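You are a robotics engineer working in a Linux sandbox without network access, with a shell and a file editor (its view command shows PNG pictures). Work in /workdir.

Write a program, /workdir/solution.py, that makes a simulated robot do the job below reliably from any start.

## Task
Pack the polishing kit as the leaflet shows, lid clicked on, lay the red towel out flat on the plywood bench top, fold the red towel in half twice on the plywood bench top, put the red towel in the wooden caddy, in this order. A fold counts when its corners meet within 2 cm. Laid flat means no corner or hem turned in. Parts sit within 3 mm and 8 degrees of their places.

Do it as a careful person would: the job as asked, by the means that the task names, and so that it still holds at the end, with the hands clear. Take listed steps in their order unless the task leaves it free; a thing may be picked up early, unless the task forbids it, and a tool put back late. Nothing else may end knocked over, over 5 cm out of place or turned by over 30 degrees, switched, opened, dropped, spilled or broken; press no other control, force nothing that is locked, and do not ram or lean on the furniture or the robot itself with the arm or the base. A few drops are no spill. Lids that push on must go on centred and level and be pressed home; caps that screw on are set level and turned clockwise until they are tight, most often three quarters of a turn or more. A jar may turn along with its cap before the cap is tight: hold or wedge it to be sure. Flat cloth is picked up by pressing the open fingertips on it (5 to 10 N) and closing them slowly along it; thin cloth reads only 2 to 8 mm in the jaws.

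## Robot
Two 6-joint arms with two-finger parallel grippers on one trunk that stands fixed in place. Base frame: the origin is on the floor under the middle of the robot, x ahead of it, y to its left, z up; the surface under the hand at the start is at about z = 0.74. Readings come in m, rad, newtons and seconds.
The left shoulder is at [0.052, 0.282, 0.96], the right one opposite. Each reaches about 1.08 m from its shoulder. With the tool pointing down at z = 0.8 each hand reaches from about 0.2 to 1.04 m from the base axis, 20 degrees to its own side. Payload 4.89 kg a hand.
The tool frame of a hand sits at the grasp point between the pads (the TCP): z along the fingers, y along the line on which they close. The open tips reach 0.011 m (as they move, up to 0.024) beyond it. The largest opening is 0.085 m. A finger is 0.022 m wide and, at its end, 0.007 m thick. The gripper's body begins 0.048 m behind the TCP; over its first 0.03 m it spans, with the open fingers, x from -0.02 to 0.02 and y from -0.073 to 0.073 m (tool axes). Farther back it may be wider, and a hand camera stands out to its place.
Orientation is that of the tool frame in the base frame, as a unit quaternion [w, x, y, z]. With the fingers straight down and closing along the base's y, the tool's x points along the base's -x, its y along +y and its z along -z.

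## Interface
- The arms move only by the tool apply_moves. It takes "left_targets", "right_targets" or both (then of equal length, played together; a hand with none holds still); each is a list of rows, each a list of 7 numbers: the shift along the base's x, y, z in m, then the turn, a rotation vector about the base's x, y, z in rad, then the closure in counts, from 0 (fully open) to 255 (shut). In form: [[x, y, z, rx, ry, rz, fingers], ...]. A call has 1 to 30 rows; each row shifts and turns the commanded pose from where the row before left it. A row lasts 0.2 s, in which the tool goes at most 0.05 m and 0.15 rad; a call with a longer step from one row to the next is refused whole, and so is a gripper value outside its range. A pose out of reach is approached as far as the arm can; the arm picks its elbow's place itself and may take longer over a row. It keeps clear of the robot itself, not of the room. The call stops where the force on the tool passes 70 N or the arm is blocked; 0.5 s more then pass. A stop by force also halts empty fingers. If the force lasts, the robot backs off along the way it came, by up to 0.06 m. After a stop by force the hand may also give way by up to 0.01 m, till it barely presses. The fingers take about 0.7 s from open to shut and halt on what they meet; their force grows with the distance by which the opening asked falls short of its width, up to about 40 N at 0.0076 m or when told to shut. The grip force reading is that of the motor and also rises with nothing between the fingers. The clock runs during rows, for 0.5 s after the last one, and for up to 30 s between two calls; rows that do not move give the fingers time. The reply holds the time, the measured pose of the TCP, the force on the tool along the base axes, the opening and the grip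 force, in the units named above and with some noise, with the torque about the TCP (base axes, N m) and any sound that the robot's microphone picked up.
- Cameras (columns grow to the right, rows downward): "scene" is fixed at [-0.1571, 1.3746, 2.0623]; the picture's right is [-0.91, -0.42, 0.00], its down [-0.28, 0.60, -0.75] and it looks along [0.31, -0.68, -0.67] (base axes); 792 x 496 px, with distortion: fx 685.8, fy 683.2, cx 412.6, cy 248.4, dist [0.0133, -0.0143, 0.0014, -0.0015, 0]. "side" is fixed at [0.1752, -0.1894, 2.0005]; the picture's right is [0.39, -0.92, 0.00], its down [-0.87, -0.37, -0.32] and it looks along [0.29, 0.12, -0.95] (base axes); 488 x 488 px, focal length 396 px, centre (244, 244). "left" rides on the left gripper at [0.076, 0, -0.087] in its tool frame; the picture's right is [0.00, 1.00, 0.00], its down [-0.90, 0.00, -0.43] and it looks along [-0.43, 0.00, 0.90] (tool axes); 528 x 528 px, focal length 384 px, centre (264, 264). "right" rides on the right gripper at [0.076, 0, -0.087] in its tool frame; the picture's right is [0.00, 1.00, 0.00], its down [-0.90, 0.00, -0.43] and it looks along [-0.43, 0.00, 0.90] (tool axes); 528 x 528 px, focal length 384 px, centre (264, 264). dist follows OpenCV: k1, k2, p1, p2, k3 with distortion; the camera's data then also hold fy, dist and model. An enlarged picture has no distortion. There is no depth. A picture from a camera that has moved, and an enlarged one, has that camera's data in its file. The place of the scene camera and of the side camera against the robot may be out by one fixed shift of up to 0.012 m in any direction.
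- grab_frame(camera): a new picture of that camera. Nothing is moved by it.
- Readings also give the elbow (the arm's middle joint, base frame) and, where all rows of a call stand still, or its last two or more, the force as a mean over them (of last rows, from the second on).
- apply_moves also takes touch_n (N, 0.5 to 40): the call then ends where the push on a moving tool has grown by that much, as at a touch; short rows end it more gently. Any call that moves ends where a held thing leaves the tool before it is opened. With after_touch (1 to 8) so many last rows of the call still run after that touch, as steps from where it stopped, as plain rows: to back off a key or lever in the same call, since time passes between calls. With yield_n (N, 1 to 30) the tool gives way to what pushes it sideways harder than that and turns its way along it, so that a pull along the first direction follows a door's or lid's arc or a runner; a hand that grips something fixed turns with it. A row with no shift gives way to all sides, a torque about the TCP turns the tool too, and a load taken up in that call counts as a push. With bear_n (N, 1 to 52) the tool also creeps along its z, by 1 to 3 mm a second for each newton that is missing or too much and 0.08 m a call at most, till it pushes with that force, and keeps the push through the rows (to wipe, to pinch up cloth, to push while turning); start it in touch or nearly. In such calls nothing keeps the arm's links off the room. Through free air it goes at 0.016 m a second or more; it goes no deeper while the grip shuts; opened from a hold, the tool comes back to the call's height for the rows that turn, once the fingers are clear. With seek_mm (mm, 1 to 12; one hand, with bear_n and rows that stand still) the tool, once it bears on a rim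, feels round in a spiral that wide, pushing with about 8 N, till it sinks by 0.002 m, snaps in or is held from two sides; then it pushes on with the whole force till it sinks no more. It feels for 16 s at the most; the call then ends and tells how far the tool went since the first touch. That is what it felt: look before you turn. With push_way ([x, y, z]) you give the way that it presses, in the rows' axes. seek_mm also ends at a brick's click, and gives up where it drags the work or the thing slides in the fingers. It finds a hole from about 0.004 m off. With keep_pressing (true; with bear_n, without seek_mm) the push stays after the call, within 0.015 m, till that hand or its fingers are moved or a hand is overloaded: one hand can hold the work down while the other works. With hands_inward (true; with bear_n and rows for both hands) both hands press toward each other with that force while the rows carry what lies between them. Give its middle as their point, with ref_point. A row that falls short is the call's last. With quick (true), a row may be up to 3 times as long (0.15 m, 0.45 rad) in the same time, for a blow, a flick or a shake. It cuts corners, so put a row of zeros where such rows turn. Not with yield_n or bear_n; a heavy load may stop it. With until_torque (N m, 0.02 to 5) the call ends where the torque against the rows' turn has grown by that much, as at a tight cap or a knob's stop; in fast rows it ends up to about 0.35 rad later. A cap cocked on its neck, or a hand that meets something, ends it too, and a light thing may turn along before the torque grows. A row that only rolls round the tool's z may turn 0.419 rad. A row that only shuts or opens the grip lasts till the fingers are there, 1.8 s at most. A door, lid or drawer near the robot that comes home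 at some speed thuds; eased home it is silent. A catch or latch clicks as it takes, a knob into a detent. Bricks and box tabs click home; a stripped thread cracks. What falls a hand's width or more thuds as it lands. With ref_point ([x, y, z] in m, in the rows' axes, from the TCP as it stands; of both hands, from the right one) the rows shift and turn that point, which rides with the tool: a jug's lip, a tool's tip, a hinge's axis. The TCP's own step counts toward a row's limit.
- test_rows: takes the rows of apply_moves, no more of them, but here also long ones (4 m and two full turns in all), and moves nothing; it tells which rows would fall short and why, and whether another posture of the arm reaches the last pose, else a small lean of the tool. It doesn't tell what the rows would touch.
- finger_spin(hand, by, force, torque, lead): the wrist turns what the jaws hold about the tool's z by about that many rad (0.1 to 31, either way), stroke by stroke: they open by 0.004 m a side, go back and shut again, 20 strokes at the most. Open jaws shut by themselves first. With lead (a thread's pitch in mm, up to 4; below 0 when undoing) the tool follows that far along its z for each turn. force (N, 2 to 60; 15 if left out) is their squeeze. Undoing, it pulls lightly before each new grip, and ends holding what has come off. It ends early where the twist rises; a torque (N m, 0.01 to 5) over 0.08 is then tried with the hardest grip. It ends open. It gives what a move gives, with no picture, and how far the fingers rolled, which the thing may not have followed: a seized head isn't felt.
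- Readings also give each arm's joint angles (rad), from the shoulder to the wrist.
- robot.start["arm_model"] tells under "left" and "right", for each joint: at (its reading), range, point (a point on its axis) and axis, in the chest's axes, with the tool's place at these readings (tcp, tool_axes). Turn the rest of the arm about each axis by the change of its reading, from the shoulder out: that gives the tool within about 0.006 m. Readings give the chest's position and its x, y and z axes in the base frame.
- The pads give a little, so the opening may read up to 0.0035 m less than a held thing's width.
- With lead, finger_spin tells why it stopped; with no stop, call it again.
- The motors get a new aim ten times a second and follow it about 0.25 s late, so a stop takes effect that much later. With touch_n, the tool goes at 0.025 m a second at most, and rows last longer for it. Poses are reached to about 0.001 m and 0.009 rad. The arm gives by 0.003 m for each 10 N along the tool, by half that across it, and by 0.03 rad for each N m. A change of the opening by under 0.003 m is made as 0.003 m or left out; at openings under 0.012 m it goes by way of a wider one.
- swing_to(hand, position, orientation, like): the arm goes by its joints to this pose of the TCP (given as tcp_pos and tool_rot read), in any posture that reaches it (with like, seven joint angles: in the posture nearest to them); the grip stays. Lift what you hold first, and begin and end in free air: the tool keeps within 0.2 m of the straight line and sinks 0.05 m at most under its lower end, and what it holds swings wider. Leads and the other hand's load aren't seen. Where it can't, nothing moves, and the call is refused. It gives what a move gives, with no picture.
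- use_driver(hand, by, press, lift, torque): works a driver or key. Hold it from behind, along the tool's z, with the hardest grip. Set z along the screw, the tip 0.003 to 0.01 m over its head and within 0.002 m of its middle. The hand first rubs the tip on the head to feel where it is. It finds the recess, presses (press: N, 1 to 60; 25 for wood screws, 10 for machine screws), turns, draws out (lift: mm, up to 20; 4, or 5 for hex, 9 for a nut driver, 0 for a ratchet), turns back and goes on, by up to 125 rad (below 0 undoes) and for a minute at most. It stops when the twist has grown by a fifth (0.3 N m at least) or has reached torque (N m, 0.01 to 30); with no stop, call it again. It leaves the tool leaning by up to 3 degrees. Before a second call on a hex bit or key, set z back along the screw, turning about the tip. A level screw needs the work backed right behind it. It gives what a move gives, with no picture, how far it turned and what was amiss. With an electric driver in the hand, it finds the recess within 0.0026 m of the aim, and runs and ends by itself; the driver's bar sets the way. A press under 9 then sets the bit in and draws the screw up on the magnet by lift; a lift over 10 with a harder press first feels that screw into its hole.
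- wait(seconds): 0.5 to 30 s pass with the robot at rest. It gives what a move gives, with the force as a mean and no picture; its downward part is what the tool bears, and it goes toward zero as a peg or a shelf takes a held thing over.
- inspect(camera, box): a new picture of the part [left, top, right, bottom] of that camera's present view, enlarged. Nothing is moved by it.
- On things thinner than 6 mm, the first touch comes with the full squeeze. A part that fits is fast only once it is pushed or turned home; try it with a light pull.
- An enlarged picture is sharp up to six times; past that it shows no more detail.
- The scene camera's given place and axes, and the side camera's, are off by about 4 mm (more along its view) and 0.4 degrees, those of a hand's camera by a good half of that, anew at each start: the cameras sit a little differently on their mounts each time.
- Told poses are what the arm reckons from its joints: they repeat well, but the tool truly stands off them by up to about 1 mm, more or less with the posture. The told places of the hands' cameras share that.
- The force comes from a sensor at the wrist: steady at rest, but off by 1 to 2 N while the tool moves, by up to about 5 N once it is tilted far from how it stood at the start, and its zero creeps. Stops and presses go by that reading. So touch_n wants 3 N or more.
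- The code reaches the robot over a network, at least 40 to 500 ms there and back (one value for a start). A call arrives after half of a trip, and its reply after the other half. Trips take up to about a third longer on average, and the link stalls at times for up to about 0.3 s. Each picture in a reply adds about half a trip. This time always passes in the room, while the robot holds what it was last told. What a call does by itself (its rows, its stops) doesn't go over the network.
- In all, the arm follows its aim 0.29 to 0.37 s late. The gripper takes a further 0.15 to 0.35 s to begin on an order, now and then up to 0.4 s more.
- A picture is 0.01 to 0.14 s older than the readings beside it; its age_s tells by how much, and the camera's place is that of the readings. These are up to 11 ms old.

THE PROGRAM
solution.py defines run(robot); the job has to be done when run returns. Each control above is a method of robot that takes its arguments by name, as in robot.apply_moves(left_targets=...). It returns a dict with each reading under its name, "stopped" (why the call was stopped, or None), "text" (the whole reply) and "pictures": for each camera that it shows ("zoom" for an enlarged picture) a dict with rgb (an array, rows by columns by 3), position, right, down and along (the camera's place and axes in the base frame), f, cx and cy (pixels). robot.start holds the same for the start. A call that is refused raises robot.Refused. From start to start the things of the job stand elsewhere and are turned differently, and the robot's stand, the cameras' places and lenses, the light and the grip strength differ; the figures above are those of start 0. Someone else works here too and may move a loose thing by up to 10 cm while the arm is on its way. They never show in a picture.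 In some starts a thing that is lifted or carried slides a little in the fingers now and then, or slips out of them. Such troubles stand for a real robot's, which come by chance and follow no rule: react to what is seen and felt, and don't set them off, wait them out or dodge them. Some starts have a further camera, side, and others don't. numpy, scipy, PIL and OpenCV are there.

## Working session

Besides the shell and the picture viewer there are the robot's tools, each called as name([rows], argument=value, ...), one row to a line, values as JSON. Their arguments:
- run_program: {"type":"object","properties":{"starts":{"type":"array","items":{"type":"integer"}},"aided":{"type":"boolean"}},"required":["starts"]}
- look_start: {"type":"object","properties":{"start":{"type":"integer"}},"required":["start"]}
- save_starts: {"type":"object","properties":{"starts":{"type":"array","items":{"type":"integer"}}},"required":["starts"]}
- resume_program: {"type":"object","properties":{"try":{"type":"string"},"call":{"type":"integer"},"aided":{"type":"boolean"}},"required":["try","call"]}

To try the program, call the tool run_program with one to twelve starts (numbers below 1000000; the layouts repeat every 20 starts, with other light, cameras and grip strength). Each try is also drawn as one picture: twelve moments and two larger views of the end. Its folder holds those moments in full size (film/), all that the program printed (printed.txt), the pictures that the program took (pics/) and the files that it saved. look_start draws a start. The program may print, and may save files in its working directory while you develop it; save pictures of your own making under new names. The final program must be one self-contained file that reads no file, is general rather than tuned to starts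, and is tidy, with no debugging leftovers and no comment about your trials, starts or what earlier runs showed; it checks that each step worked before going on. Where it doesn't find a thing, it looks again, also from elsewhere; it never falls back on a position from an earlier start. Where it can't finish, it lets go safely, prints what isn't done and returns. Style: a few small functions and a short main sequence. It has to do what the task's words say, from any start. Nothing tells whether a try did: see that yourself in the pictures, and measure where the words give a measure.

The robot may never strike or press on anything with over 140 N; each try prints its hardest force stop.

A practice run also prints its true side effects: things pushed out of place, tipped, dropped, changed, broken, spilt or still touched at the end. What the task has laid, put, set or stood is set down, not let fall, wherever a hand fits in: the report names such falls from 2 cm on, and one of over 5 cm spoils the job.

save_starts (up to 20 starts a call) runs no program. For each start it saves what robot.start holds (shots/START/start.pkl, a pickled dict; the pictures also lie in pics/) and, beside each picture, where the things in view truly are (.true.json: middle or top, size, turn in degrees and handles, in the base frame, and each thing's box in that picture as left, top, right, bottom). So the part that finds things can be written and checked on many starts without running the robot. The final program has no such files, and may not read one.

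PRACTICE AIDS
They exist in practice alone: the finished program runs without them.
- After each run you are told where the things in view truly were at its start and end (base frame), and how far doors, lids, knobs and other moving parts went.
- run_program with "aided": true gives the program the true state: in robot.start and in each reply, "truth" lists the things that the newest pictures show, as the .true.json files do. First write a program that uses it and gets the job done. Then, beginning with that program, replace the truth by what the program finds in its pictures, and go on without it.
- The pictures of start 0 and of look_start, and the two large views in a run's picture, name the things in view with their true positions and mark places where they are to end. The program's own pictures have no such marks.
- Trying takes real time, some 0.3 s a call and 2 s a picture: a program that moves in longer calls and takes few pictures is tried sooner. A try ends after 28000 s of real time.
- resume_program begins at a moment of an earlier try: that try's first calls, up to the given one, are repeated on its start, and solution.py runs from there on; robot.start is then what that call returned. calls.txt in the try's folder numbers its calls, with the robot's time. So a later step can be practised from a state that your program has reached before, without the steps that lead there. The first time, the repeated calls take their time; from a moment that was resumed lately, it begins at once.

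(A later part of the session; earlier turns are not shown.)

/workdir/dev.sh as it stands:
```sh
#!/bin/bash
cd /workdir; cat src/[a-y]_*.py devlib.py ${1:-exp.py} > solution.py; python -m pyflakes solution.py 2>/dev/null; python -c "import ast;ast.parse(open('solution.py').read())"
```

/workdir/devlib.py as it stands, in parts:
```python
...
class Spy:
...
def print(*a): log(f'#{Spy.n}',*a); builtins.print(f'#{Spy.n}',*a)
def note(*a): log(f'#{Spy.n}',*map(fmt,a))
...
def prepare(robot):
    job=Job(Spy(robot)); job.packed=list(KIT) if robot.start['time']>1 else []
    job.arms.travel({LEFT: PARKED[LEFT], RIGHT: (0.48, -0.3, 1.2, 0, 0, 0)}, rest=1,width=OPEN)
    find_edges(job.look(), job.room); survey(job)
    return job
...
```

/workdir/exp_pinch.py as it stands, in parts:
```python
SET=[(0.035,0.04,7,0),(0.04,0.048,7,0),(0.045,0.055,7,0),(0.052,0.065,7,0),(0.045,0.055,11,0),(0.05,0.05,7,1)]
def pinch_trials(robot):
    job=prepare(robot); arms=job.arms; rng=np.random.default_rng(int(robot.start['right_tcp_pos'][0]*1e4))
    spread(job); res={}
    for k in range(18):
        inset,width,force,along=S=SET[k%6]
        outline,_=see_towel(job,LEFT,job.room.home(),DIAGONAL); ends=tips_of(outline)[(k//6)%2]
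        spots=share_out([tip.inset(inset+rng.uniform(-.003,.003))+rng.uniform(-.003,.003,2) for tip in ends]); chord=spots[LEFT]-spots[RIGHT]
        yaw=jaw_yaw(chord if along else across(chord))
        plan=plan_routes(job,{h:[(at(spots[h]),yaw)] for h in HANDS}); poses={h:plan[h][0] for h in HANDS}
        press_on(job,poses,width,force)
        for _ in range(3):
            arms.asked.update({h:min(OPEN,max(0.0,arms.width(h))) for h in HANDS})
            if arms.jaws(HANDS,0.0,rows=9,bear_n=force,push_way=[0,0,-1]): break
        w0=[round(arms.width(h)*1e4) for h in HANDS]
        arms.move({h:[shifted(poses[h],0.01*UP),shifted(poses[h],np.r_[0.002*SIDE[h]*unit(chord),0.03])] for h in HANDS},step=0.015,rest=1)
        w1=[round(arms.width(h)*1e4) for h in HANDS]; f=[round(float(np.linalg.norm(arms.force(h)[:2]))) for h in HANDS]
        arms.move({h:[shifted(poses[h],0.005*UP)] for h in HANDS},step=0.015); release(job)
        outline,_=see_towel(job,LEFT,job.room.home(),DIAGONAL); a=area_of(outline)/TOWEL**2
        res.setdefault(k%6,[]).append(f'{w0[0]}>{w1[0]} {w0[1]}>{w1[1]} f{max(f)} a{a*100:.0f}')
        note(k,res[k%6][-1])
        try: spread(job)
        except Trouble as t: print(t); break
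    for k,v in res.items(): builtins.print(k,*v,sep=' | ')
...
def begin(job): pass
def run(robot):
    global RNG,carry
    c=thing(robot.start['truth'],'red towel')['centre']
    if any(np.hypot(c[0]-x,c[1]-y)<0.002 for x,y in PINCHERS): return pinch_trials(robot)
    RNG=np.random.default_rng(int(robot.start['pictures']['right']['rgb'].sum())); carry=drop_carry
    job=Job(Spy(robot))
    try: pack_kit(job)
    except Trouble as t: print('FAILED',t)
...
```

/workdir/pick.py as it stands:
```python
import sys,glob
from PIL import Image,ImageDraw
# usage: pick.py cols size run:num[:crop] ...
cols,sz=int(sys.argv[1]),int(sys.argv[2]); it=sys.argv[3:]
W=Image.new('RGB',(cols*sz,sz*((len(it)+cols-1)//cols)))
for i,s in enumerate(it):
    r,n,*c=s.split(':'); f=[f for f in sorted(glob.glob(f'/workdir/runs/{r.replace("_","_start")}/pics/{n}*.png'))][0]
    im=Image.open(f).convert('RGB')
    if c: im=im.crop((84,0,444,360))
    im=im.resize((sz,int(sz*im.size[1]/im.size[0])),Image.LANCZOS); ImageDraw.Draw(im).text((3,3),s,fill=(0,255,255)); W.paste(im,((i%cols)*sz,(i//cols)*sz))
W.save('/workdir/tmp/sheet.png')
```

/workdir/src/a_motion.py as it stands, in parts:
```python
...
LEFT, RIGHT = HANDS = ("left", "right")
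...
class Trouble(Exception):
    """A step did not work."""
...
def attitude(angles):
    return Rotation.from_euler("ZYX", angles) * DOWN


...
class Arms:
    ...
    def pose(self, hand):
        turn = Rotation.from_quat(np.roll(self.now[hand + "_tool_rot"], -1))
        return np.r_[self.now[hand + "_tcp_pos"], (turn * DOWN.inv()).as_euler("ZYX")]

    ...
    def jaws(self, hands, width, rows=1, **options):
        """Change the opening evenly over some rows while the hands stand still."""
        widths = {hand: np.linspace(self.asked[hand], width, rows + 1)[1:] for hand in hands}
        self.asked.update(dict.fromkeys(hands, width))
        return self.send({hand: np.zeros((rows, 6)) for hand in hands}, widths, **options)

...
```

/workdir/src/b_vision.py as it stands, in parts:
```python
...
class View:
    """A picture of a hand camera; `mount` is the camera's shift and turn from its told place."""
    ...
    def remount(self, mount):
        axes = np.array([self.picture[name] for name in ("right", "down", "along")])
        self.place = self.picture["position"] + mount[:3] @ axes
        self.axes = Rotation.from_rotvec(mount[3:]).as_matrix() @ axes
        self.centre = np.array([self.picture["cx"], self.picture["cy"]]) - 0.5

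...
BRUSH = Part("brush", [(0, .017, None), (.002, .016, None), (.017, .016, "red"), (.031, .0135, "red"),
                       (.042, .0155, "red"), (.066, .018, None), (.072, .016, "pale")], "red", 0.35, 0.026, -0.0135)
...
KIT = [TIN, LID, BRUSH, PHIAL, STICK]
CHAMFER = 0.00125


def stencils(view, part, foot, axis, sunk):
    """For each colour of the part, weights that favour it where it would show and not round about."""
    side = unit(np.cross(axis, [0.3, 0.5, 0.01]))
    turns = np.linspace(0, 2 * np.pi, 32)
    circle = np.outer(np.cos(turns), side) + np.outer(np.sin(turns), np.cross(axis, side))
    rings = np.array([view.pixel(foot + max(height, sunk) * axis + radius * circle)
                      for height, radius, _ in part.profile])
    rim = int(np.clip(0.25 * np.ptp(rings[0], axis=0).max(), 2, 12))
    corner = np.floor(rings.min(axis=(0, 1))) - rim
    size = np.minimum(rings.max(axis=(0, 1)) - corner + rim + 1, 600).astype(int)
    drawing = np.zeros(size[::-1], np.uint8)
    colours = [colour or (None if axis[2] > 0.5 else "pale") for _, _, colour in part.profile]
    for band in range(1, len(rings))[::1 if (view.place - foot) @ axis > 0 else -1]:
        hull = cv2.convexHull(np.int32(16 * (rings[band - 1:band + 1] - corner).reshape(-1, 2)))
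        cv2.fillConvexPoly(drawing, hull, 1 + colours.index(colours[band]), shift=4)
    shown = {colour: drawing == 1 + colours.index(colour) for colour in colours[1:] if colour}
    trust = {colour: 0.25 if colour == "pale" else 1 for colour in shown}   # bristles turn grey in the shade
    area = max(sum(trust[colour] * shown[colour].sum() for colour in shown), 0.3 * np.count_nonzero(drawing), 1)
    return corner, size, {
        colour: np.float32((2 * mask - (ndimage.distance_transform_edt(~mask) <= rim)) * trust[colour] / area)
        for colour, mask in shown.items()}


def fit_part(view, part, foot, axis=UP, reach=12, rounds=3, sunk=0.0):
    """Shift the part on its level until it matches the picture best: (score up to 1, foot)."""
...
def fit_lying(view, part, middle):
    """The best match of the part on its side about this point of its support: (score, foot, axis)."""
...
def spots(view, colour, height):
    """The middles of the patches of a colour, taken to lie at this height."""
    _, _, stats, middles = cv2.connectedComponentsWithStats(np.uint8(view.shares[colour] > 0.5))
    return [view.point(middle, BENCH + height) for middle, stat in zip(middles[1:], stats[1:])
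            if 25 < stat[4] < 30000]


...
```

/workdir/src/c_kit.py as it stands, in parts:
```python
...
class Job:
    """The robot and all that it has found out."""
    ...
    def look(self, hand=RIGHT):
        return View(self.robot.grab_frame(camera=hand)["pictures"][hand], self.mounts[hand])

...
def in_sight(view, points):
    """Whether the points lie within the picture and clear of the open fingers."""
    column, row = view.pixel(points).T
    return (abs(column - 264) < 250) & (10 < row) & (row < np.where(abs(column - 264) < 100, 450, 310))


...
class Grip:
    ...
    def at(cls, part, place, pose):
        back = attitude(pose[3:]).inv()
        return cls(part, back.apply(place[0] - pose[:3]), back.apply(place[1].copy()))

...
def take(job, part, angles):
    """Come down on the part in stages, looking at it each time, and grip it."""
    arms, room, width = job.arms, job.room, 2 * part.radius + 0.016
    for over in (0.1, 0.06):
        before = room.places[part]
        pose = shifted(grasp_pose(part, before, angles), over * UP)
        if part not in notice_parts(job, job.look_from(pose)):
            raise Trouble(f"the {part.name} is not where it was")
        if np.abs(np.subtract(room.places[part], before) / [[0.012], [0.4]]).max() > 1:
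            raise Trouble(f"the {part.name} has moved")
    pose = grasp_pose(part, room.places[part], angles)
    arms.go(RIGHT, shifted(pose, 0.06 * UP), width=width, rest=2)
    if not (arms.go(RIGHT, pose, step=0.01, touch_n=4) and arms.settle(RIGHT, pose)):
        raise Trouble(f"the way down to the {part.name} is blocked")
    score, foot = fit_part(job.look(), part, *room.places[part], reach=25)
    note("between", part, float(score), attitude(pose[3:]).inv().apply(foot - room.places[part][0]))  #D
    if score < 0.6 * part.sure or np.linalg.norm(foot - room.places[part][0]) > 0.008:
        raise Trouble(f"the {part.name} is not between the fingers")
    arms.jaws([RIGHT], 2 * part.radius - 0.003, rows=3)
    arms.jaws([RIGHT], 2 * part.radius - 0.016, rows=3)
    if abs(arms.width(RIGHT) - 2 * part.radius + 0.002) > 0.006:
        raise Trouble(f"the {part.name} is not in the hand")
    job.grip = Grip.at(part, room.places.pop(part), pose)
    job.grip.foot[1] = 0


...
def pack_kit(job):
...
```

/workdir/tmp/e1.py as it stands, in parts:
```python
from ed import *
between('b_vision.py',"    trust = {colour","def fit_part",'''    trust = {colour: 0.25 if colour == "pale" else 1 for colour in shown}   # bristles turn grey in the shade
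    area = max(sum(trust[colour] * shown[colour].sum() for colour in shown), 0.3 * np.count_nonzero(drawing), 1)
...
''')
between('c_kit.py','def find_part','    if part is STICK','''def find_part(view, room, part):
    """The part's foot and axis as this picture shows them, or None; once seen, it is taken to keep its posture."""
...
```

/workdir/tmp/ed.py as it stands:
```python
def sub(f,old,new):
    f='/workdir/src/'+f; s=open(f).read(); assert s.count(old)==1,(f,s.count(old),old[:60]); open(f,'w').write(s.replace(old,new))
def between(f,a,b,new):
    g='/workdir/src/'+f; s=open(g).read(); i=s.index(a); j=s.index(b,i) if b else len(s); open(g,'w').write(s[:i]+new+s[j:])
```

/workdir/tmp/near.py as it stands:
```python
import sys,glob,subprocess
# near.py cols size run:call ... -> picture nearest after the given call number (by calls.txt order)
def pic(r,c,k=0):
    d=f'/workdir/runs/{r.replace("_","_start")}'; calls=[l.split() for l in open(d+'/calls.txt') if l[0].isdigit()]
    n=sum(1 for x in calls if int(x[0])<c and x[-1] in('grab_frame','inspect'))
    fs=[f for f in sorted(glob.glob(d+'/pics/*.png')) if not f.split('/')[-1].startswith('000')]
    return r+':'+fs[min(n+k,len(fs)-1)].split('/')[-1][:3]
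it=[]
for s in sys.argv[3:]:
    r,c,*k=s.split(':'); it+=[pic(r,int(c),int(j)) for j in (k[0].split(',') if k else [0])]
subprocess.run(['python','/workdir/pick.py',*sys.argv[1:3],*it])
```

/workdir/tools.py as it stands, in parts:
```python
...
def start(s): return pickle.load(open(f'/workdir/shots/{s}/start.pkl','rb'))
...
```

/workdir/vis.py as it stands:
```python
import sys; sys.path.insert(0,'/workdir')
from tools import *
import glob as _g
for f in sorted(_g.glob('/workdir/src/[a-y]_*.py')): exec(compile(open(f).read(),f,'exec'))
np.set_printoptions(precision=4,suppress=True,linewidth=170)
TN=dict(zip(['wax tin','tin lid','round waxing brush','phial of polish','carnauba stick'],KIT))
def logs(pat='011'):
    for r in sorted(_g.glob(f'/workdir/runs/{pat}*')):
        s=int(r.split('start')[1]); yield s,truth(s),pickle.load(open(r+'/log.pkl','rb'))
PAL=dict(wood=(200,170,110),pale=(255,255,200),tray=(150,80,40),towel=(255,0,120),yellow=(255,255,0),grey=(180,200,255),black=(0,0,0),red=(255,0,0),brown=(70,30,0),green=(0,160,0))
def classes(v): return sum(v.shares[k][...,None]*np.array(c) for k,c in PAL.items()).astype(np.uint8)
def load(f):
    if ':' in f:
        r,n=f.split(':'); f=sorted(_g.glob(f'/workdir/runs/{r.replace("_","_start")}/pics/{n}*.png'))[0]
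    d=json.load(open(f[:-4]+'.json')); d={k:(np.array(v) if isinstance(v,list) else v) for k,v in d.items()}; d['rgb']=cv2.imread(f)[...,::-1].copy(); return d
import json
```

run_program(starts=[1,7,8,11,22,25], aided=true)

```text
start 1: the program crashed; ended at 272 s after 102 calls; force stops 0; side effects: none; picture: runs/061_start1/film.png
truly, at the start (base frame, m): wooden caddy middle [0.749, -0.358, 0.755], turned -2.0 degrees; wax tin middle [0.777, -0.127, 0.755], turned -88.0 degrees; round waxing brush middle [0.739, -0.043, 0.776], turned 24.0 degrees; phial of polish middle [0.561, -0.261, 0.776], turned -47.0 degrees; carnauba stick middle [0.521, -0.15, 0.765], turned 50.0 degrees; tin lid middle [0.668, -0.132, 0.745], turned -139.0 degrees; red towel middle [0.634, 0.195, 0.744], its own corners [[0.594, 0.167, 0.742], [0.493, 0.013, 0.741], [0.634, 0.237, 0.742], [0.787, 0.369, 0.741]], 68% lying open; plywood bench top top [0.79, -0.035, 0.74], turned -90.0 degrees; wooden caddy top [0.748, -0.395, 0.745], turned -2.0 degrees
truly, at the end (base frame, m): wooden caddy middle [0.749, -0.358, 0.755], turned -2.0 degrees; wax tin middle [0.806, -0.14, 0.755], turned -108.0 degrees; round waxing brush middle [0.774, -0.013, 0.776], turned 37.0 degrees; phial of polish middle [0.561, -0.261, 0.776], turned -47.0 degrees; carnauba stick middle [0.521, -0.15, 0.765], turned 50.0 degrees; tin lid middle [0.734, -0.157, 0.745], turned 148.0 degrees; red towel middle [0.648, 0.036, 0.743], its own corners [[0.49, -0.128, 0.741], [0.81, -0.108, 0.759], [0.812, 0.182, 0.741], [0.485, 0.198, 0.745]], 93% lying open; plywood bench top top [0.79, -0.035, 0.74], turned -90.0 degrees; wooden caddy top [0.748, -0.395, 0.745], turned -2.0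 degrees; leaflet middle [1.002, -0.187, 0.873], turned -87.0 degrees
Traceback (most recent call last):
  File "solution.py", line 1484, in run
    if any(np.hypot(c[0]-x,c[1]-y)<0.002 for x,y in PINCHERS): return pinch_trials(robot)
                                                                      ~~~~~~~~~~~~^^^^^^^
  File "solution.py", line 1447, in pinch_trials
    spread(job); res={}
    ~~~~~~^^^^^
  File "solution.py", line 1106, in spread
    raise Trouble("the towel does not lie flat")
<run_path>.Trouble: the towel does not lie flat

start 7: the program crashed; ended at 55 s after 23 calls; force stops 0; side effects: kit tin is still touched; shop towel is still touched; picture: runs/061_start7/film.png
truly, at the start (base frame, m): wooden caddy middle [0.691, -0.268, 0.755], turned -91.0 degrees; wax tin middle [0.771, -0.011, 0.755], turned 172.0 degrees; round waxing brush middle [0.864, -0.079, 0.776], turned -67.0 degrees; phial of polish middle [0.599, -0.038, 0.776], turned 176.0 degrees; carnauba stick middle [0.666, -0.061, 0.765], turned 42.0 degrees; tin lid middle [0.766, -0.098, 0.745], turned 88.0 degrees; red towel middle [0.695, 0.205, 0.744], its own corners [[0.652, 0.18, 0.742], [0.539, 0.035, 0.741], [0.698, 0.247, 0.742], [0.861, 0.366, 0.741]], 68% lying open; plywood bench top top [0.84, 0.015, 0.74], turned -90.0 degrees; wooden caddy top [0.655, -0.268, 0.745], turned -91.0 degrees
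truly, at the end (base frame, m): wooden caddy middle [0.691, -0.268, 0.755], turned -91.0 degrees; wax tin middle [0.772, -0.011, 0.755], turned 172.0 degrees; round waxing brush middle [0.864, -0.079, 0.776], turned -67.0 degrees; phial of polish middle [0.605, -0.089, 0.754], turned -155.0 degrees; carnauba stick middle [0.666, -0.061, 0.765], turned 42.0 degrees; tin lid middle [0.766, -0.098, 0.745], turned 88.0 degrees; red towel middle [0.694, 0.056, 0.755], its own corners [[0.607, 0.14, 0.741], [0.585, -0.095, 0.741], [0.753, -0.01, 0.773], [0.846, 0.206, 0.741]], 38% lying open; plywood bench top top [0.84, 0.015, 0.74], turned -90.0 degrees; wooden caddy top [0.655, -0.268, 0.745], turned -91.0 degrees; leaflet middle [1.058, -0.077, 0.873], turned -92.0 degrees
Traceback (most recent call last):
  File "solution.py", line 1484, in run
    if any(np.hypot(c[0]-x,c[1]-y)<0.002 for x,y in PINCHERS): return pinch_trials(robot)
                                                                      ~~~~~~~~~~~~^^^^^^^
  File "solution.py", line 1447, in pinch_trials
    spread(job); res={}
    ~~~~~~^^^^^
  File "solution.py", line 1105, in spread
    smooth(job, sides if unfolded else ends, 4 if done < 4 else 8)
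    ~~~~~~^^^^^^^^^^^^^^^^^^^^^^^^^^^^^^^^^^^^^^^^^^^^^^^^^^^^^^^^
  File "solution.py", line 1087, in smooth
    drag(job, plan_routes(job, routes, turns=np.arange(-1.6, 1.7, 0.4)), 0.0, force)
    ~~~~^^^^^^^^^^^^^^^^^^^^^^^^^^^^^^^^^^^^^^^^^^^^^^^^^^^^^^^^^^^^^^^^^^^^^^^^^^^^
  File "solution.py", line 1031, in drag
    press_on(job, {hand: poses[0] for hand, poses in plan.items()}, width, force)
    ~~~~~~~~^^^^^^^^^^^^^^^^^^^^^^^^^^^^^^^^^^^^^^^^^^^^^^^^^^^^^^^^^^^^^^^^^^^^^
  File "solution.py", line 1024, in press_on
    arms.lead({hand: [shifted(pose, 0.006 * UP)] for hand, pose in poses.items()}, step=0.02)
    ~~~~~~~~~^^^^^^^^^^^^^^^^^^^^^^^^^^^^^^^^^^^^^^^^^^^^^^^^^^^^^^^^^^^^^^^^^^^^^^^^^^^^^^^^
  File "solution.py", line 150, in lead
    raise Trouble(self.now["stopped"] or "a hand does not get to its place")
<run_path>.Trouble: a hand does not get to its place

start 8: the program crashed; ended at 286 s after 106 calls; force stops 0; side effects: kit brush on the floor; shop towel is still touched; picture: runs/061_start8/film.png
truly, at the start (base frame, m): wooden caddy middle [0.721, -0.292, 0.755], turned 104.0 degrees; wax tin middle [0.878, -0.03, 0.755], turned -172.0 degrees; round waxing brush middle [0.534, -0.042, 0.776], turned -161.0 degrees; phial of polish middle [0.717, 0.006, 0.776], turned 72.0 degrees; carnauba stick middle [0.634, -0.023, 0.765], turned -69.0 degrees; tin lid middle [0.731, -0.092, 0.745], turned 98.0 degrees; red towel middle [0.719, 0.257, 0.744], its own corners [[0.676, 0.234, 0.742], [0.555, 0.095, 0.741], [0.725, 0.299, 0.742], [0.893, 0.409, 0.741]], 67% lying open; plywood bench top top [0.84, 0.015, 0.74], turned -90.0 degrees; wooden caddy top [0.757, -0.283, 0.745], turned 104.0 degrees
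truly, at the end (base frame, m): wooden caddy middle [0.721, -0.292, 0.755], turned 104.0 degrees; wax tin middle [0.878, -0.03, 0.755], turned -172.0 degrees; round waxing brush middle [0.412, -0.081, 0.018], turned 121.0 degrees; phial of polish middle [0.725, -0.023, 0.776], turned 42.0 degrees; carnauba stick middle [0.639, -0.064, 0.765], turned -21.0 degrees; tin lid middle [0.731, -0.092, 0.745], turned 98.0 degrees; red towel middle [0.691, 0.054, 0.747], its own corners [[0.534, 0.192, 0.741], [0.555, -0.115, 0.765], [0.796, -0.083, 0.742], [0.849, 0.218, 0.742]], 77% lying open; plywood bench top top [0.84, 0.015, 0.74], turned -90.0 degrees; wooden caddy top [0.757, -0.283, 0.745], turned 104.0 degrees; leaflet middle [1.041, -0.075, 0.873], turned -95.0 degrees
Traceback (most recent call last):
  File "solution.py", line 1484, in run
    if any(np.hypot(c[0]-x,c[1]-y)<0.002 for x,y in PINCHERS): return pinch_trials(robot)
                                                                      ~~~~~~~~~~~~^^^^^^^
  File "solution.py", line 1447, in pinch_trials
    spread(job); res={}
    ~~~~~~^^^^^
  File "solution.py", line 1106, in spread
    raise Trouble("the towel does not lie flat")
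<run_path>.Trouble: the towel does not lie flat

start 11: the program crashed; ended at 264 s after 102 calls; force stops 0; side effects: none; picture: runs/061_start11/film.png
truly, at the start (base frame, m): wooden caddy middle [0.684, -0.364, 0.755], turned -31.0 degrees; wax tin middle [0.761, -0.022, 0.755], turned -90.0 degrees; round waxing brush middle [0.59, -0.049, 0.776], turned 129.0 degrees; phial of polish middle [0.5, -0.086, 0.776], turned -31.0 degrees; carnauba stick middle [0.521, -0.033, 0.765], turned -73.0 degrees; tin lid middle [0.789, -0.106, 0.745], turned 138.0 degrees; red towel middle [0.668, 0.24, 0.744], its own corners [[0.622, 0.222, 0.742], [0.485, 0.099, 0.741], [0.678, 0.28, 0.742], [0.858, 0.37, 0.741]], 68% lying open; plywood bench top top [0.79, 0.015, 0.74], turned -90.0 degrees; wooden caddy top [0.665, -0.395, 0.745], turned -31.0 degrees
truly, at the end (base frame, m): wooden caddy middle [0.684, -0.364, 0.755], turned -31.0 degrees; wax tin middle [0.772, -0.022, 0.755], turned -81.0 degrees; round waxing brush middle [0.597, -0.078, 0.776], turned 166.0 degrees; phial of polish middle [0.494, -0.137, 0.776], turned -28.0 degrees; carnauba stick middle [0.591, -0.122, 0.751], turned -16.0 degrees; tin lid middle [0.817, -0.143, 0.745], turned 127.0 degrees; red towel middle [0.647, 0.038, 0.744], its own corners [[0.487, 0.203, 0.741], [0.506, -0.07, 0.741], [0.805, -0.115, 0.756], [0.81, 0.174, 0.742]], 77% lying open; plywood bench top top [0.79, 0.015, 0.74], turned -90.0 degrees; wooden caddy top [0.665, -0.395, 0.745], turned -31.0 degrees; leaflet middle [1.024, -0.179, 0.873], turned -89.0 degrees
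Traceback (most recent call last):
  File "solution.py", line 1484, in run
    if any(np.hypot(c[0]-x,c[1]-y)<0.002 for x,y in PINCHERS): return pinch_trials(robot)
                                                                      ~~~~~~~~~~~~^^^^^^^
  File "solution.py", line 1447, in pinch_trials
    spread(job); res={}
    ~~~~~~^^^^^
  File "solution.py", line 1106, in spread
    raise Trouble("the towel does not lie flat")
<run_path>.Trouble: the towel does not lie flat

start 22: the program ran to its end; ended at 547 s after 274 calls; force stops 0; side effects: none; picture: runs/061_start22/film.png
truly, at the start (base frame, m): wooden caddy middle [0.619, -0.336, 0.755], turned 6.0 degrees; wax tin middle [0.819, 0.041, 0.755], turned 124.0 degrees; round waxing brush middle [0.794, -0.154, 0.776], turned 0.0 degrees; phial of polish middle [0.518, -0.114, 0.776], turned -86.0 degrees; carnauba stick middle [0.698, 0.013, 0.765], turned -165.0 degrees; tin lid middle [0.837, -0.061, 0.745], turned -80.0 degrees; red towel middle [0.689, 0.226, 0.744], its own corners [[0.65, 0.197, 0.742], [0.552, 0.041, 0.741], [0.688, 0.268, 0.742], [0.838, 0.403, 0.741]], 68% lying open; plywood bench top top [0.79, 0.015, 0.74], turned -90.0 degrees; wooden caddy top [0.623, -0.373, 0.745], turned 6.0 degrees
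truly, at the end (base frame, m): wooden caddy middle [0.619, -0.336, 0.755], turned 6.0 degrees; wax tin middle [0.531, -0.233, 0.767], turned 124.0 degrees; round waxing brush middle [0.755, -0.071, 0.758], turned -28.0 degrees; phial of polish middle [0.518, -0.114, 0.776], turned -86.0 degrees; carnauba stick middle [0.698, 0.013, 0.765], turned -165.0 degrees; tin lid middle [0.531, -0.233, 0.779], turned -92.0 degrees; red towel middle [0.689, 0.226, 0.744], its own corners [[0.65, 0.197, 0.742], [0.552, 0.041, 0.741], [0.688, 0.268, 0.742], [0.838, 0.403, 0.741]], 68% lying open; plywood bench top top [0.79, 0.015, 0.74], turned -90.0 degrees; wooden caddy top [0.623, -0.373, 0.745], turned 6.0 degrees; leaflet middle [1.008, -0.115, 0.873], turned -94.0 degrees
#72 Trying again: the brush slipped out
#95 Trying again: the brush has moved
#106 Trying again: the brush is not between the fingers
#120 Trying again: the brush is not between the fingers
#133 Trying again: the brush is not between the fingers
#147 Trying again: the brush is not between the fingers
#158 Trying again: the brush is not between the fingers
#169 Trying again: the brush is not between the fingers
#183 Trying again: the brush is not between the fingers
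#194 Trying again: the brush is not between the fingers
#207 Trying again: the brush is not between the fingers
#218 Trying again: the brush is not between the fingers
#230 Trying again: the brush is not between the fingers
#244 Trying again: the brush is not between the fingers
#255 Trying again: the brush is not between the fingers
#266 Trying again: the brush is not between the fingers
#272 Trying again: the brush has moved
#274 FAILED the brush is not in its place

start 25: the program ran to its end; ended at 663 s after 284 calls; force stops 0; side effects: none; picture: runs/061_start25/film.png
truly, at the start (base frame, m): wooden caddy middle [0.76, -0.482, 0.755], turned 88.0 degrees; wax tin middle [0.897, -0.293, 0.755], turned 104.0 degrees; round waxing brush middle [0.717, -0.243, 0.776], turned -179.0 degrees; phial of polish middle [0.826, -0.101, 0.776], turned -154.0 degrees; carnauba stick middle [0.705, -0.17, 0.765], turned -142.0 degrees; tin lid middle [0.85, -0.202, 0.745], turned -47.0 degrees; red towel middle [0.768, 0.095, 0.744], its own corners [[0.722, 0.076, 0.742], [0.589, -0.051, 0.741], [0.777, 0.136, 0.742], [0.955, 0.231, 0.741]], 68% lying open; plywood bench top top [0.89, -0.135, 0.74], turned -90.0 degrees; wooden caddy top [0.797, -0.484, 0.745], turned 88.0 degrees
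truly, at the end (base frame, m): wooden caddy middle [0.76, -0.481, 0.755], turned 87.0 degrees; wax tin middle [0.646, -0.553, 0.767], turned 46.0 degrees; round waxing brush middle [0.74, -0.266, 0.757], turned -35.0 degrees; phial of polish middle [0.826, -0.101, 0.776], turned -154.0 degrees; carnauba stick middle [0.705, -0.17, 0.765], turned -142.0 degrees; tin lid middle [0.646, -0.553, 0.779], turned -81.0 degrees; red towel middle [0.768, 0.095, 0.744], its own corners [[0.722, 0.076, 0.742], [0.589, -0.051, 0.741], [0.777, 0.136, 0.742], [0.955, 0.231, 0.741]], 68% lying open; plywood bench top top [0.89, -0.135, 0.74], turned -90.0 degrees; wooden caddy top [0.797, -0.482, 0.745], turned 87.0 degrees; leaflet middle [1.088, -0.279, 0.873], turned -89.0 degrees
#71 Trying again: the brush slipped out
#103 Trying again: the brush is not between the fingers
#114 Trying again: the brush is not between the fingers
#128 Trying again: the brush is not between the fingers
#140 Trying again: the brush is not between the fingers
#151 Trying again: the brush is not between the fingers
#162 Trying again: the brush is not between the fingers
#173 Trying again: the brush is not between the fingers
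#187 Trying again: the brush is not between the fingers
#198 Trying again: the brush is not between the fingers
#212 Trying again: the brush is not between the fingers
#226 Trying again: the brush is not between the fingers
#237 Trying again: the brush is not between the fingers
#248 Trying again: the brush is not between the fingers
#260 Trying again: the brush is not between the fingers
#271 Trying again: the brush is not between the fingers
#282 Trying again: the brush is not between the fingers
#284 FAILED the brush is not in its place
```

```bash
cd /workdir && grep -v "Trying" runs/061_start22/log.txt | sed -n 3,12p | cut -c1-150; grep -v Trying runs/061_start25/log.txt | sed -n 3,12p | cut -c1-150; python tmp/near.py 4 400 061_22:76 061_22:82 061_22:97:1,2,3 061_25:94:1,2,3
```

```text
#51 ! apply_moves stopped in row 16 (right hand): the force on the tool changed by as much as was asked; the commanded pose now lies on the row's line
#68 between brush 0.579 [ 0.8 -0.6 -0. ]
#72 DROP brush 4 17
#76 stand brush [ 0.78 -0.16  0.76] [0.97 0.26 0.  ] -0.166 [ 0.82 -0.15  0.77  0.26 -0.    0.  ]
#83 between brush 0.650 [ 1.2 -0.2 -0. ]
#89 aside [ 0.2  0.5 -0.1] [ 0.76 -0.07  0.77  1.    0.    0.  ]
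#93 stand brush [ 0.75 -0.08  0.76] [-0.41 -0.91  0.  ] 0.010 [ 0.73 -0.12  0.77  1.15 -0.5   0.  ]
#99 stand brush [ 0.74 -0.1   0.76] [0.51 0.86 0.  ] 0.010 [ 0.76 -0.06  0.77 -2.1  -0.5   0.  ]
#106 between brush 0.098 [ 8.2  0.1 -4.5]
#110 stand brush [ 0.74 -0.1   0.76] [0.58 0.81 0.  ] 0.010 [ 0.76 -0.06  0.77 -2.19 -0.5   0.  ]
#24 down wax tin 0.013
#25 ! apply_moves stopped in row 2 (right hand): it sank and bears again, or is held from two sides; the commanded pose is now the measured one []
#25 seek wax tin [ 0.8 -1.9 -0.1]
#42 between tin lid 0.878 [-1.8  0.2  0.4]
#50 ! apply_moves stopped in row 16 (right hand): the force on the tool changed by as much as was asked; the commanded pose now lies on the row's line
#67 between brush 0.511 [ 1.4 -0.  -0. ]
#71 DROP brush 2 20
#75 stand brush [ 0.73 -0.26  0.76] [ 0.94 -0.35  0.  ] -0.049 [ 0.76 -0.27  0.77 -0.35 -0.    0.  ]
#85 between brush 0.619 [-3.5  0.   0. ]
#92 aside [-0.9 -0.2  0.1] [ 0.74 -0.26  0.77  1.    0.    0.  ]
```

View /workdir/tmp/sheet.png

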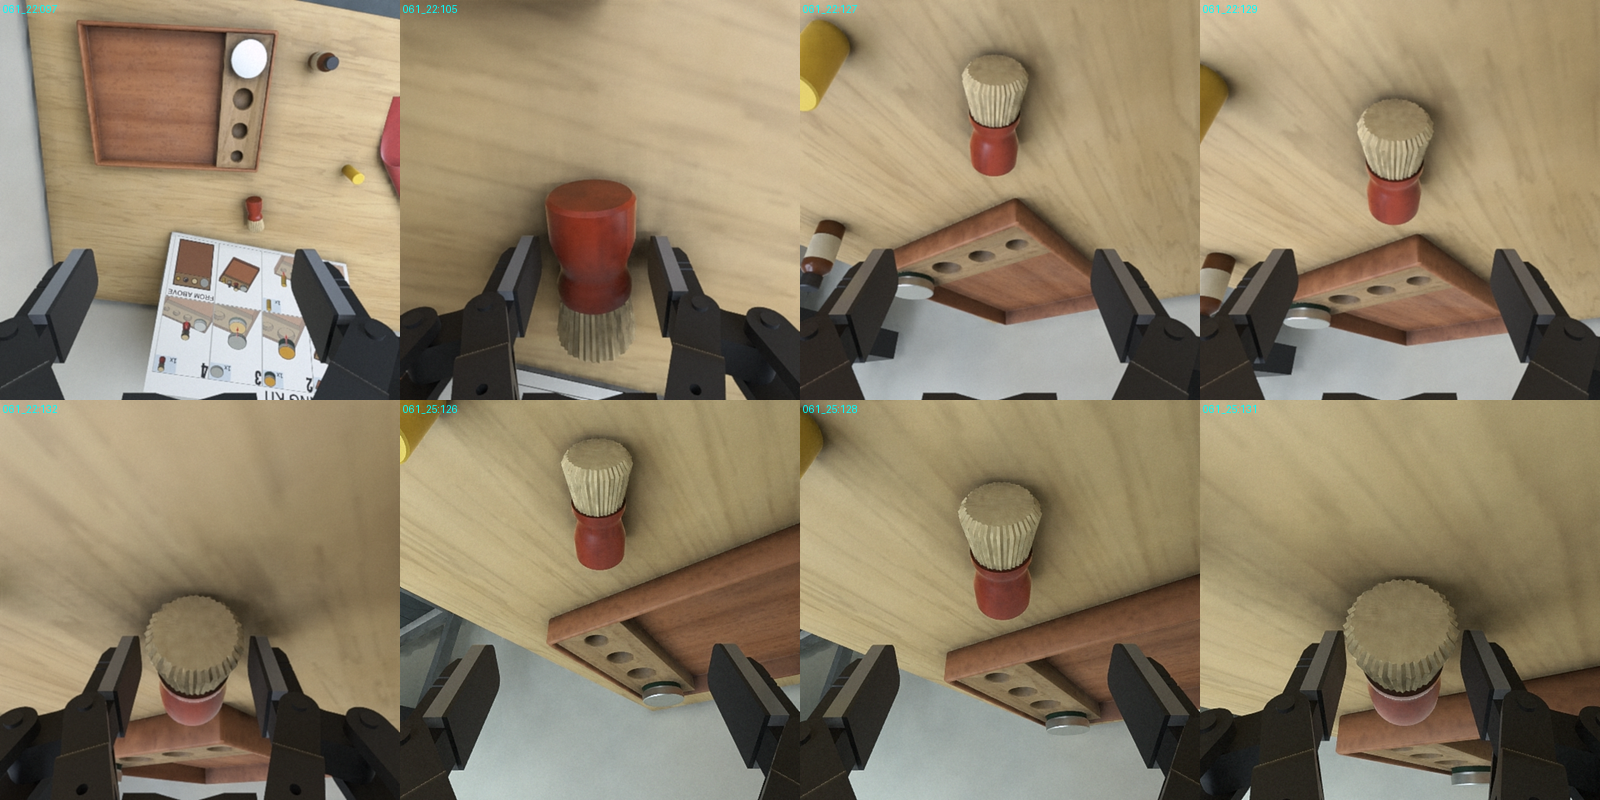

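```bash
cd /workdir && cat > tmp/e2.py <<'P'
from ed import *
between('c_kit.py','    score, foot = fit_part(job.look(), part','    arms.jaws([RIGHT], 2 * part.radius - 0.003','''    if before[1][2] > 0.5:
        score, foot = fit_part(job.look(), part, room.places[part][0], reach=25)
        note("between", part, float(score), attitude(pose[3:]).inv().apply(foot - room.places[part][0]))  #D
        if score < 0.6 * part.sure or np.linalg.norm(foot - room.places[part][0]) > 0.008:
            raise Trouble(f"the {part.name} is not between the fingers")
''')
sub('b_vision.py','''    trust = {colour: 0.25 if colour == "pale" else 1 for colour in shown}   # bristles turn grey in the shade
''','''    trust = dict.fromkeys(shown, 1) | {"pale": LY - (LY - 0.25) * axis[2]}  # the hand's shade greys a standing brush's top
''')
sub('b_vision.py','CHAMFER = 0.00125\n','CHAMFER = 0.00125\nLY = 1\n')
P
cd tmp && python e2.py && cd .. && cat > tmp/br6.py <<'P'
import vis
from vis import *
L=['014_17:035','014_17:037','014_17:063','014_17:083','014_2:031','014_2:074','014_2:204','014_2:259','014_23:035','014_23:037','014_23:083','014_23:157','014_23:260','061_22:097','061_22:116','061_22:124','061_25:096','061_25:123']
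import glob as g
L=[x for x in L if g.glob(f'/workdir/runs/{x.split(":")[0].replace("_","_start")}/pics/{x.split(":")[1]}*png')]
L+=[f for r in (22,25) for f in sorted(g.glob(f'/workdir/runs/061_start{r}/pics/*right.png'))[20:60] if load(f)['position'][2]>1.2]
V=[View(load(x)) for x in L]
for vis.LY in (1,0.6,0.25):
    out=[]
    for v in V:
        best=None
        for spot in spots(v,'red',0.04):
            if in_sight(v,spot) and spot[1]>-0.35:
                sc,ft,ax=fit_lying(v,BRUSH,at(spot))
                if best is None or sc>best[0]: best=(sc,fit_part(v,BRUSH,at(spot),reach=25)[0],fit_part(v,BRUSH,ft+ax*0.044,-ax,reach=8)[0])
        if best: out.append(best)
    o=np.array(out); print(vis.LY,len(o),'score',np.percentile(o[:,0],[0,10,50]).round(2),'vs up',np.percentile(o[:,0]-o[:,1],[0,10,50]).round(2),'vs flip',np.percentile(o[:,0]-o[:,2],[0,10,50]).round(2))
P
./py tmp/br6.py
```

```text
1 36 score [0.38 0.43 0.48] vs up [-0.    0.08  0.24] vs flip [0.1  0.11 0.15]
0.6 36 score [0.42 0.47 0.53] vs up [0.04 0.13 0.3 ] vs flip [0.07 0.08 0.11]
0.25 36 score [0.5  0.53 0.61] vs up [0.15 0.19 0.37] vs flip [-0.04  0.03  0.06]
```

```bash
cd /workdir && cat > tmp/e3.py <<'P'
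from ed import *
between('b_vision.py','    trust = dict','    area = max','''    trust = dict.fromkeys(shown, 1) | {"pale": 0.25 if axis[2] > 0.5 else 0.6}      # bristles turn grey in the shade
''')
sub('b_vision.py','LY = 1\n','')
P
cd tmp && python e3.py && cd .. && python - <<'P'
s=open('exp_pinch.py').read()
s=s.replace("def pinch_trials(robot):\n    job=prepare(robot); arms","def pinch_trials(robot,job):\n    arms")
s=s[:s.index('def run(robot)')]+'''def run(robot):
    global RNG,carry
    RNG=np.random.default_rng(int(robot.start['pictures']['right']['rgb'].sum())); carry=drop_carry
    job=Job(Spy(robot))
    try: pack_kit(job); pinch_trials(robot,job)
    except Trouble as t: print('FAILED',t)
'''
s=s.replace('range(18)','range(12)')
open('exp_pinch.py','w').write(s)
P
./dev.sh exp_pinch.py
```

```text
(no output)
```

run_program(starts=[22,25,24,26,33], aided=true)

```text
start 22: the program ran to its end; ended at 1622 s after 736 calls; force stops 0; side effects: none; picture: runs/062_start22/film.png
truly, at the start (base frame, m): wooden caddy middle [0.619, -0.336, 0.755], turned 6.0 degrees; wax tin middle [0.819, 0.041, 0.755], turned 124.0 degrees; round waxing brush middle [0.794, -0.154, 0.776], turned 0.0 degrees; phial of polish middle [0.518, -0.114, 0.776], turned -86.0 degrees; carnauba stick middle [0.698, 0.013, 0.765], turned -165.0 degrees; tin lid middle [0.837, -0.061, 0.745], turned -80.0 degrees; red towel middle [0.689, 0.226, 0.744], its own corners [[0.65, 0.197, 0.742], [0.552, 0.041, 0.741], [0.688, 0.268, 0.742], [0.838, 0.403, 0.741]], 68% lying open; plywood bench top top [0.79, 0.015, 0.74], turned -90.0 degrees; wooden caddy top [0.623, -0.373, 0.745], turned 6.0 degrees
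truly, at the end (base frame, m): wooden caddy middle [0.619, -0.334, 0.755], turned 6.0 degrees; wax tin middle [0.532, -0.231, 0.767], turned 123.0 degrees; round waxing brush middle [0.595, -0.224, 0.788], turned 99.0 degrees; phial of polish middle [0.649, -0.219, 0.788], turned -105.0 degrees; carnauba stick middle [0.697, -0.214, 0.777], turned -11.0 degrees; tin lid middle [0.532, -0.231, 0.779], turned -93.0 degrees; red towel middle [0.66, 0.039, 0.742], its own corners [[0.497, 0.197, 0.745], [0.498, -0.123, 0.741], [0.818, -0.12, 0.751], [0.821, 0.205, 0.744]], 100% lying open; plywood bench top top [0.79, 0.015, 0.74], turned -90.0 degrees; wooden caddy top [0.623, -0.371, 0.745], turned 6.0 degrees
#73 Trying again: the brush slipped out
#149 Trying again: the phial slipped out
#211 Trying again: the wax stick slipped out
#231 Trying again: the wax stick has moved
0 | 29>29 23>23 f1 a76 | 23>23 29>29 f1 a78
1 | 20>17 20>20 f1 a87 | 23>23 20>20 f1 a78
2 | 29>29 87>84 f1 a77 | 23>23 20>20 f1 a75
3 | 23>23 87>84 f1 a74 | 20>20 20>20 f2 a72
4 | 84>81 23>23 f0 a77 | 23>23 23>23 f2 a73
5 | 20>20 9>9 f2 a87 | 20>20 20>20 f4 a78

start 25: the program ran to its end; ended at 1476 s after 606 calls; force stops 0; side effects: none; picture: runs/062_start25/film.png
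truly, at the start (base frame, m): wooden caddy middle [0.76, -0.482, 0.755], turned 88.0 degrees; wax tin middle [0.897, -0.293, 0.755], turned 104.0 degrees; round waxing brush middle [0.717, -0.243, 0.776], turned -179.0 degrees; phial of polish middle [0.826, -0.101, 0.776], turned -154.0 degrees; carnauba stick middle [0.705, -0.17, 0.765], turned -142.0 degrees; tin lid middle [0.85, -0.202, 0.745], turned -47.0 degrees; red towel middle [0.768, 0.095, 0.744], its own corners [[0.722, 0.076, 0.742], [0.589, -0.051, 0.741], [0.777, 0.136, 0.742], [0.955, 0.231, 0.741]], 68% lying open; plywood bench top top [0.89, -0.135, 0.74], turned -90.0 degrees; wooden caddy top [0.797, -0.484, 0.745], turned 88.0 degrees
truly, at the end (base frame, m): wooden caddy middle [0.76, -0.48, 0.755], turned 87.0 degrees; wax tin middle [0.645, -0.552, 0.767], turned 47.0 degrees; round waxing brush middle [0.648, -0.489, 0.788], turned -106.0 degrees; phial of polish middle [0.65, -0.433, 0.788], turned 104.0 degrees; carnauba stick middle [0.653, -0.386, 0.777], turned 172.0 degrees; tin lid middle [0.645, -0.552, 0.779], turned -81.0 degrees; red towel middle [0.741, 0.033, 0.741], its own corners [[0.578, 0.196, 0.748], [0.574, -0.128, 0.741], [0.899, -0.127, 0.741], [0.902, 0.198, 0.746]], 99% lying open; plywood bench top top [0.89, -0.135, 0.74], turned -90.0 degrees; wooden caddy top [0.797, -0.482, 0.745], turned 87.0 degrees
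#72 Trying again: the brush slipped out
#116 Trying again: the phial slipped out
#198 Trying again: the wax stick slipped out
0 | 24>24 20>20 f1 a83 | 24>24 28>28 f1 a83
1 | 80>76 20>20 f1 a87 | 24>24 20>20 f1 a80
2 | 24>24 24>24 f1 a76 | 24>24 24>24 f1 a79
3 | 28>28 88>84 f1 a77 | 24>24 24>24 f0 a74
4 | 24>24 24>24 f1 a76 | 24>24 24>24 f1 a76
5 | 24>24 20>20 f3 a87 | 0>0 20>20 f1 a92

start 24: the program ran to its end; ended at 511 s after 260 calls; force stops 0; side effects: none; picture: runs/062_start24/film.png
truly, at the start (base frame, m): wooden caddy middle [0.716, -0.373, 0.755], turned -19.0 degrees; wax tin middle [0.83, 0.025, 0.755], turned 1.0 degrees; round waxing brush middle [0.836, -0.128, 0.776], turned 125.0 degrees; phial of polish middle [0.553, -0.058, 0.776], turned 73.0 degrees; carnauba stick middle [0.531, -0.13, 0.765], turned -7.0 degrees; tin lid middle [0.749, -0.127, 0.745], turned -69.0 degrees; red towel middle [0.682, 0.221, 0.744], its own corners [[0.639, 0.197, 0.742], [0.52, 0.057, 0.741], [0.687, 0.262, 0.742], [0.854, 0.375, 0.741]], 68% lying open; plywood bench top top [0.84, 0.015, 0.74], turned -90.0 degrees; wooden caddy top [0.704, -0.408, 0.745], turned -19.0 degrees
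truly, at the end (base frame, m): wooden caddy middle [0.715, -0.374, 0.755], turned -19.0 degrees; wax tin middle [0.679, -0.243, 0.767], turned 0.0 degrees; round waxing brush middle [0.738, -0.263, 0.788], turned 120.0 degrees; phial of polish middle [0.79, -0.281, 0.788], turned 40.0 degrees; carnauba stick middle [0.683, -0.137, 0.751], turned -79.0 degrees; tin lid middle [0.679, -0.243, 0.779], turned -70.0 degrees; red towel middle [0.682, 0.221, 0.744], its own corners [[0.639, 0.197, 0.742], [0.52, 0.057, 0.741], [0.687, 0.262, 0.742], [0.854, 0.375, 0.741]], 68% lying open; plywood bench top top [0.84, 0.015, 0.74], turned -90.0 degrees; wooden caddy top [0.703, -0.409, 0.745], turned -19.0 degrees; leaflet middle [1.053, -0.139, 0.873], turned -89.0 degrees
#74 Trying again: the brush slipped out
#121 Trying again: the phial slipped out
#180 Trying again: the wax stick slipped out
#186 Trying again: the wax stick has moved
#192 Trying again: the wax stick has moved
#200 Trying again: the wax stick has moved
#206 Trying again: the wax stick has moved
#212 Trying again: the wax stick has moved
#218 Trying again: the wax stick has moved
#224 Trying again: the wax stick has moved
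#230 Trying again: the wax stick has moved
#238 Trying again: the wax stick has moved
#246 Trying again: the wax stick has moved
#252 Trying again: the wax stick has moved
#258 Trying again: the wax stick has moved
#260 FAILED the wax stick is not in its place

start 26: the program ran to its end; ended at 1555 s after 681 calls; force stops 0; side effects: none; picture: runs/062_start26/film.png
truly, at the start (base frame, m): wooden caddy middle [0.752, -0.422, 0.755], turned 88.0 degrees; wax tin middle [0.884, -0.216, 0.755], turned -97.0 degrees; round waxing brush middle [0.691, -0.214, 0.776], turned 116.0 degrees; phial of polish middle [0.752, -0.241, 0.776], turned -125.0 degrees; carnauba stick middle [0.701, -0.108, 0.765], turned 82.0 degrees; tin lid middle [0.851, -0.098, 0.745], turned 179.0 degrees; red towel middle [0.776, 0.108, 0.744], its own corners [[0.745, 0.07, 0.742], [0.684, -0.102, 0.745], [0.766, 0.148, 0.742], [0.882, 0.313, 0.741]], 68% lying open; plywood bench top top [0.89, -0.085, 0.74], turned -90.0 degrees; wooden caddy top [0.789, -0.424, 0.745], turned 88.0 degrees
truly, at the end (base frame, m): wooden caddy middle [0.752, -0.422, 0.755], turned 87.0 degrees; wax tin middle [0.637, -0.494, 0.767], turned -97.0 degrees; round waxing brush middle [0.639, -0.43, 0.788], turned -57.0 degrees; phial of polish middle [0.642, -0.375, 0.788], turned -83.0 degrees; carnauba stick middle [0.644, -0.328, 0.777], turned -179.0 degrees; tin lid middle [0.637, -0.494, 0.779], turned 180.0 degrees; red towel middle [0.752, 0.044, 0.741], its own corners [[0.588, 0.206, 0.748], [0.59, -0.12, 0.741], [0.914, -0.118, 0.746], [0.914, 0.21, 0.741]], 100% lying open; plywood bench top top [0.89, -0.085, 0.74], turned -90.0 degrees; wooden caddy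 top [0.789, -0.424, 0.745], turned 87.0 degrees
#73 Trying again: the brush slipped out
#150 Trying again: the phial slipped out
#225 Trying again: the wax stick slipped out
0 | 28>28 20>20 f1 a82 | 24>24 24>24 f1 a80
1 | 24>24 20>20 f1 a76 | 24>24 20>20 f1 a76
2 | 20>20 84>84 f2 a79 | 80>80 24>24 f1 a80
3 | 24>24 28>28 f1 a72 | 24>24 24>24 f1 a72
4 | 24>24 20>20 f1 a76 | 24>24 24>24 f1 a76
5 | 20>20 8>8 f3 a85 | 20>20 24>24 f5 a85

start 33: the program ran to its end; ended at 361 s after 185 calls; force stops 0; side effects: none; picture: runs/062_start33/film.png
truly, at the start (base frame, m): wooden caddy middle [0.678, -0.313, 0.755], turned -90.0 degrees; wax tin middle [0.824, -0.116, 0.755], turned -46.0 degrees; round waxing brush middle [0.561, -0.14, 0.776], turned -112.0 degrees; phial of polish middle [0.627, -0.086, 0.776], turned 107.0 degrees; carnauba stick middle [0.667, -0.155, 0.765], turned 68.0 degrees; tin lid middle [0.721, -0.086, 0.745], turned 87.0 degrees; red towel middle [0.69, 0.194, 0.744], its own corners [[0.659, 0.155, 0.742], [0.603, -0.02, 0.741], [0.678, 0.234, 0.742], [0.789, 0.402, 0.741]], 68% lying open; plywood bench top top [0.84, -0.035, 0.74], turned -90.0 degrees; wooden caddy top [0.641, -0.313, 0.745], turned -90.0 degrees; leaflet middle [0.997, -0.235, 0.873], turned -97.0 degrees
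truly, at the end (base frame, m): wooden caddy middle [0.678, -0.313, 0.755], turned -90.0 degrees; wax tin middle [0.79, -0.235, 0.767], turned -46.0 degrees; round waxing brush middle [0.614, -0.268, 0.763], turned -170.0 degrees; phial of polish middle [0.627, -0.086, 0.776], turned 107.0 degrees; carnauba stick middle [0.667, -0.155, 0.765], turned 68.0 degrees; tin lid middle [0.79, -0.235, 0.779], turned 87.0 degrees; red towel middle [0.69, 0.194, 0.744], its own corners [[0.659, 0.155, 0.742], [0.603, -0.02, 0.741], [0.678, 0.234, 0.742], [0.789, 0.402, 0.741]], 68% lying open; plywood bench top top [0.84, -0.035, 0.74], turned -90.0 degrees; wooden caddy top [0.641, -0.313, 0.745], turned -90.0 degrees; leaflet middle [0.997, -0.235, 0.873], turned -97.0 degrees
#66 Trying again: the brush is not where it was
#76 Trying again: the brush is not where it was
#93 Trying again: the brush slipped out
#99 Trying again: the brush is not where it was
#105 Trying again: the brush has moved
#111 Trying again: the brush is not where it was
#117 Trying again: the brush is not where it was
#123 Trying again: the brush has moved
#129 Trying again: the brush has moved
#135 Trying again: the brush has moved
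#141 Trying again: the brush is not where it was
#147 Trying again: the brush has moved
#153 Trying again: the brush has moved
#159 Trying again: the brush has moved
#165 Trying again: the brush has moved
#171 Trying again: the brush is not where it was
#177 Trying again: the brush is not where it was
#183 Trying again: the brush is not where it was
#185 FAILED the brush is not in its place
```

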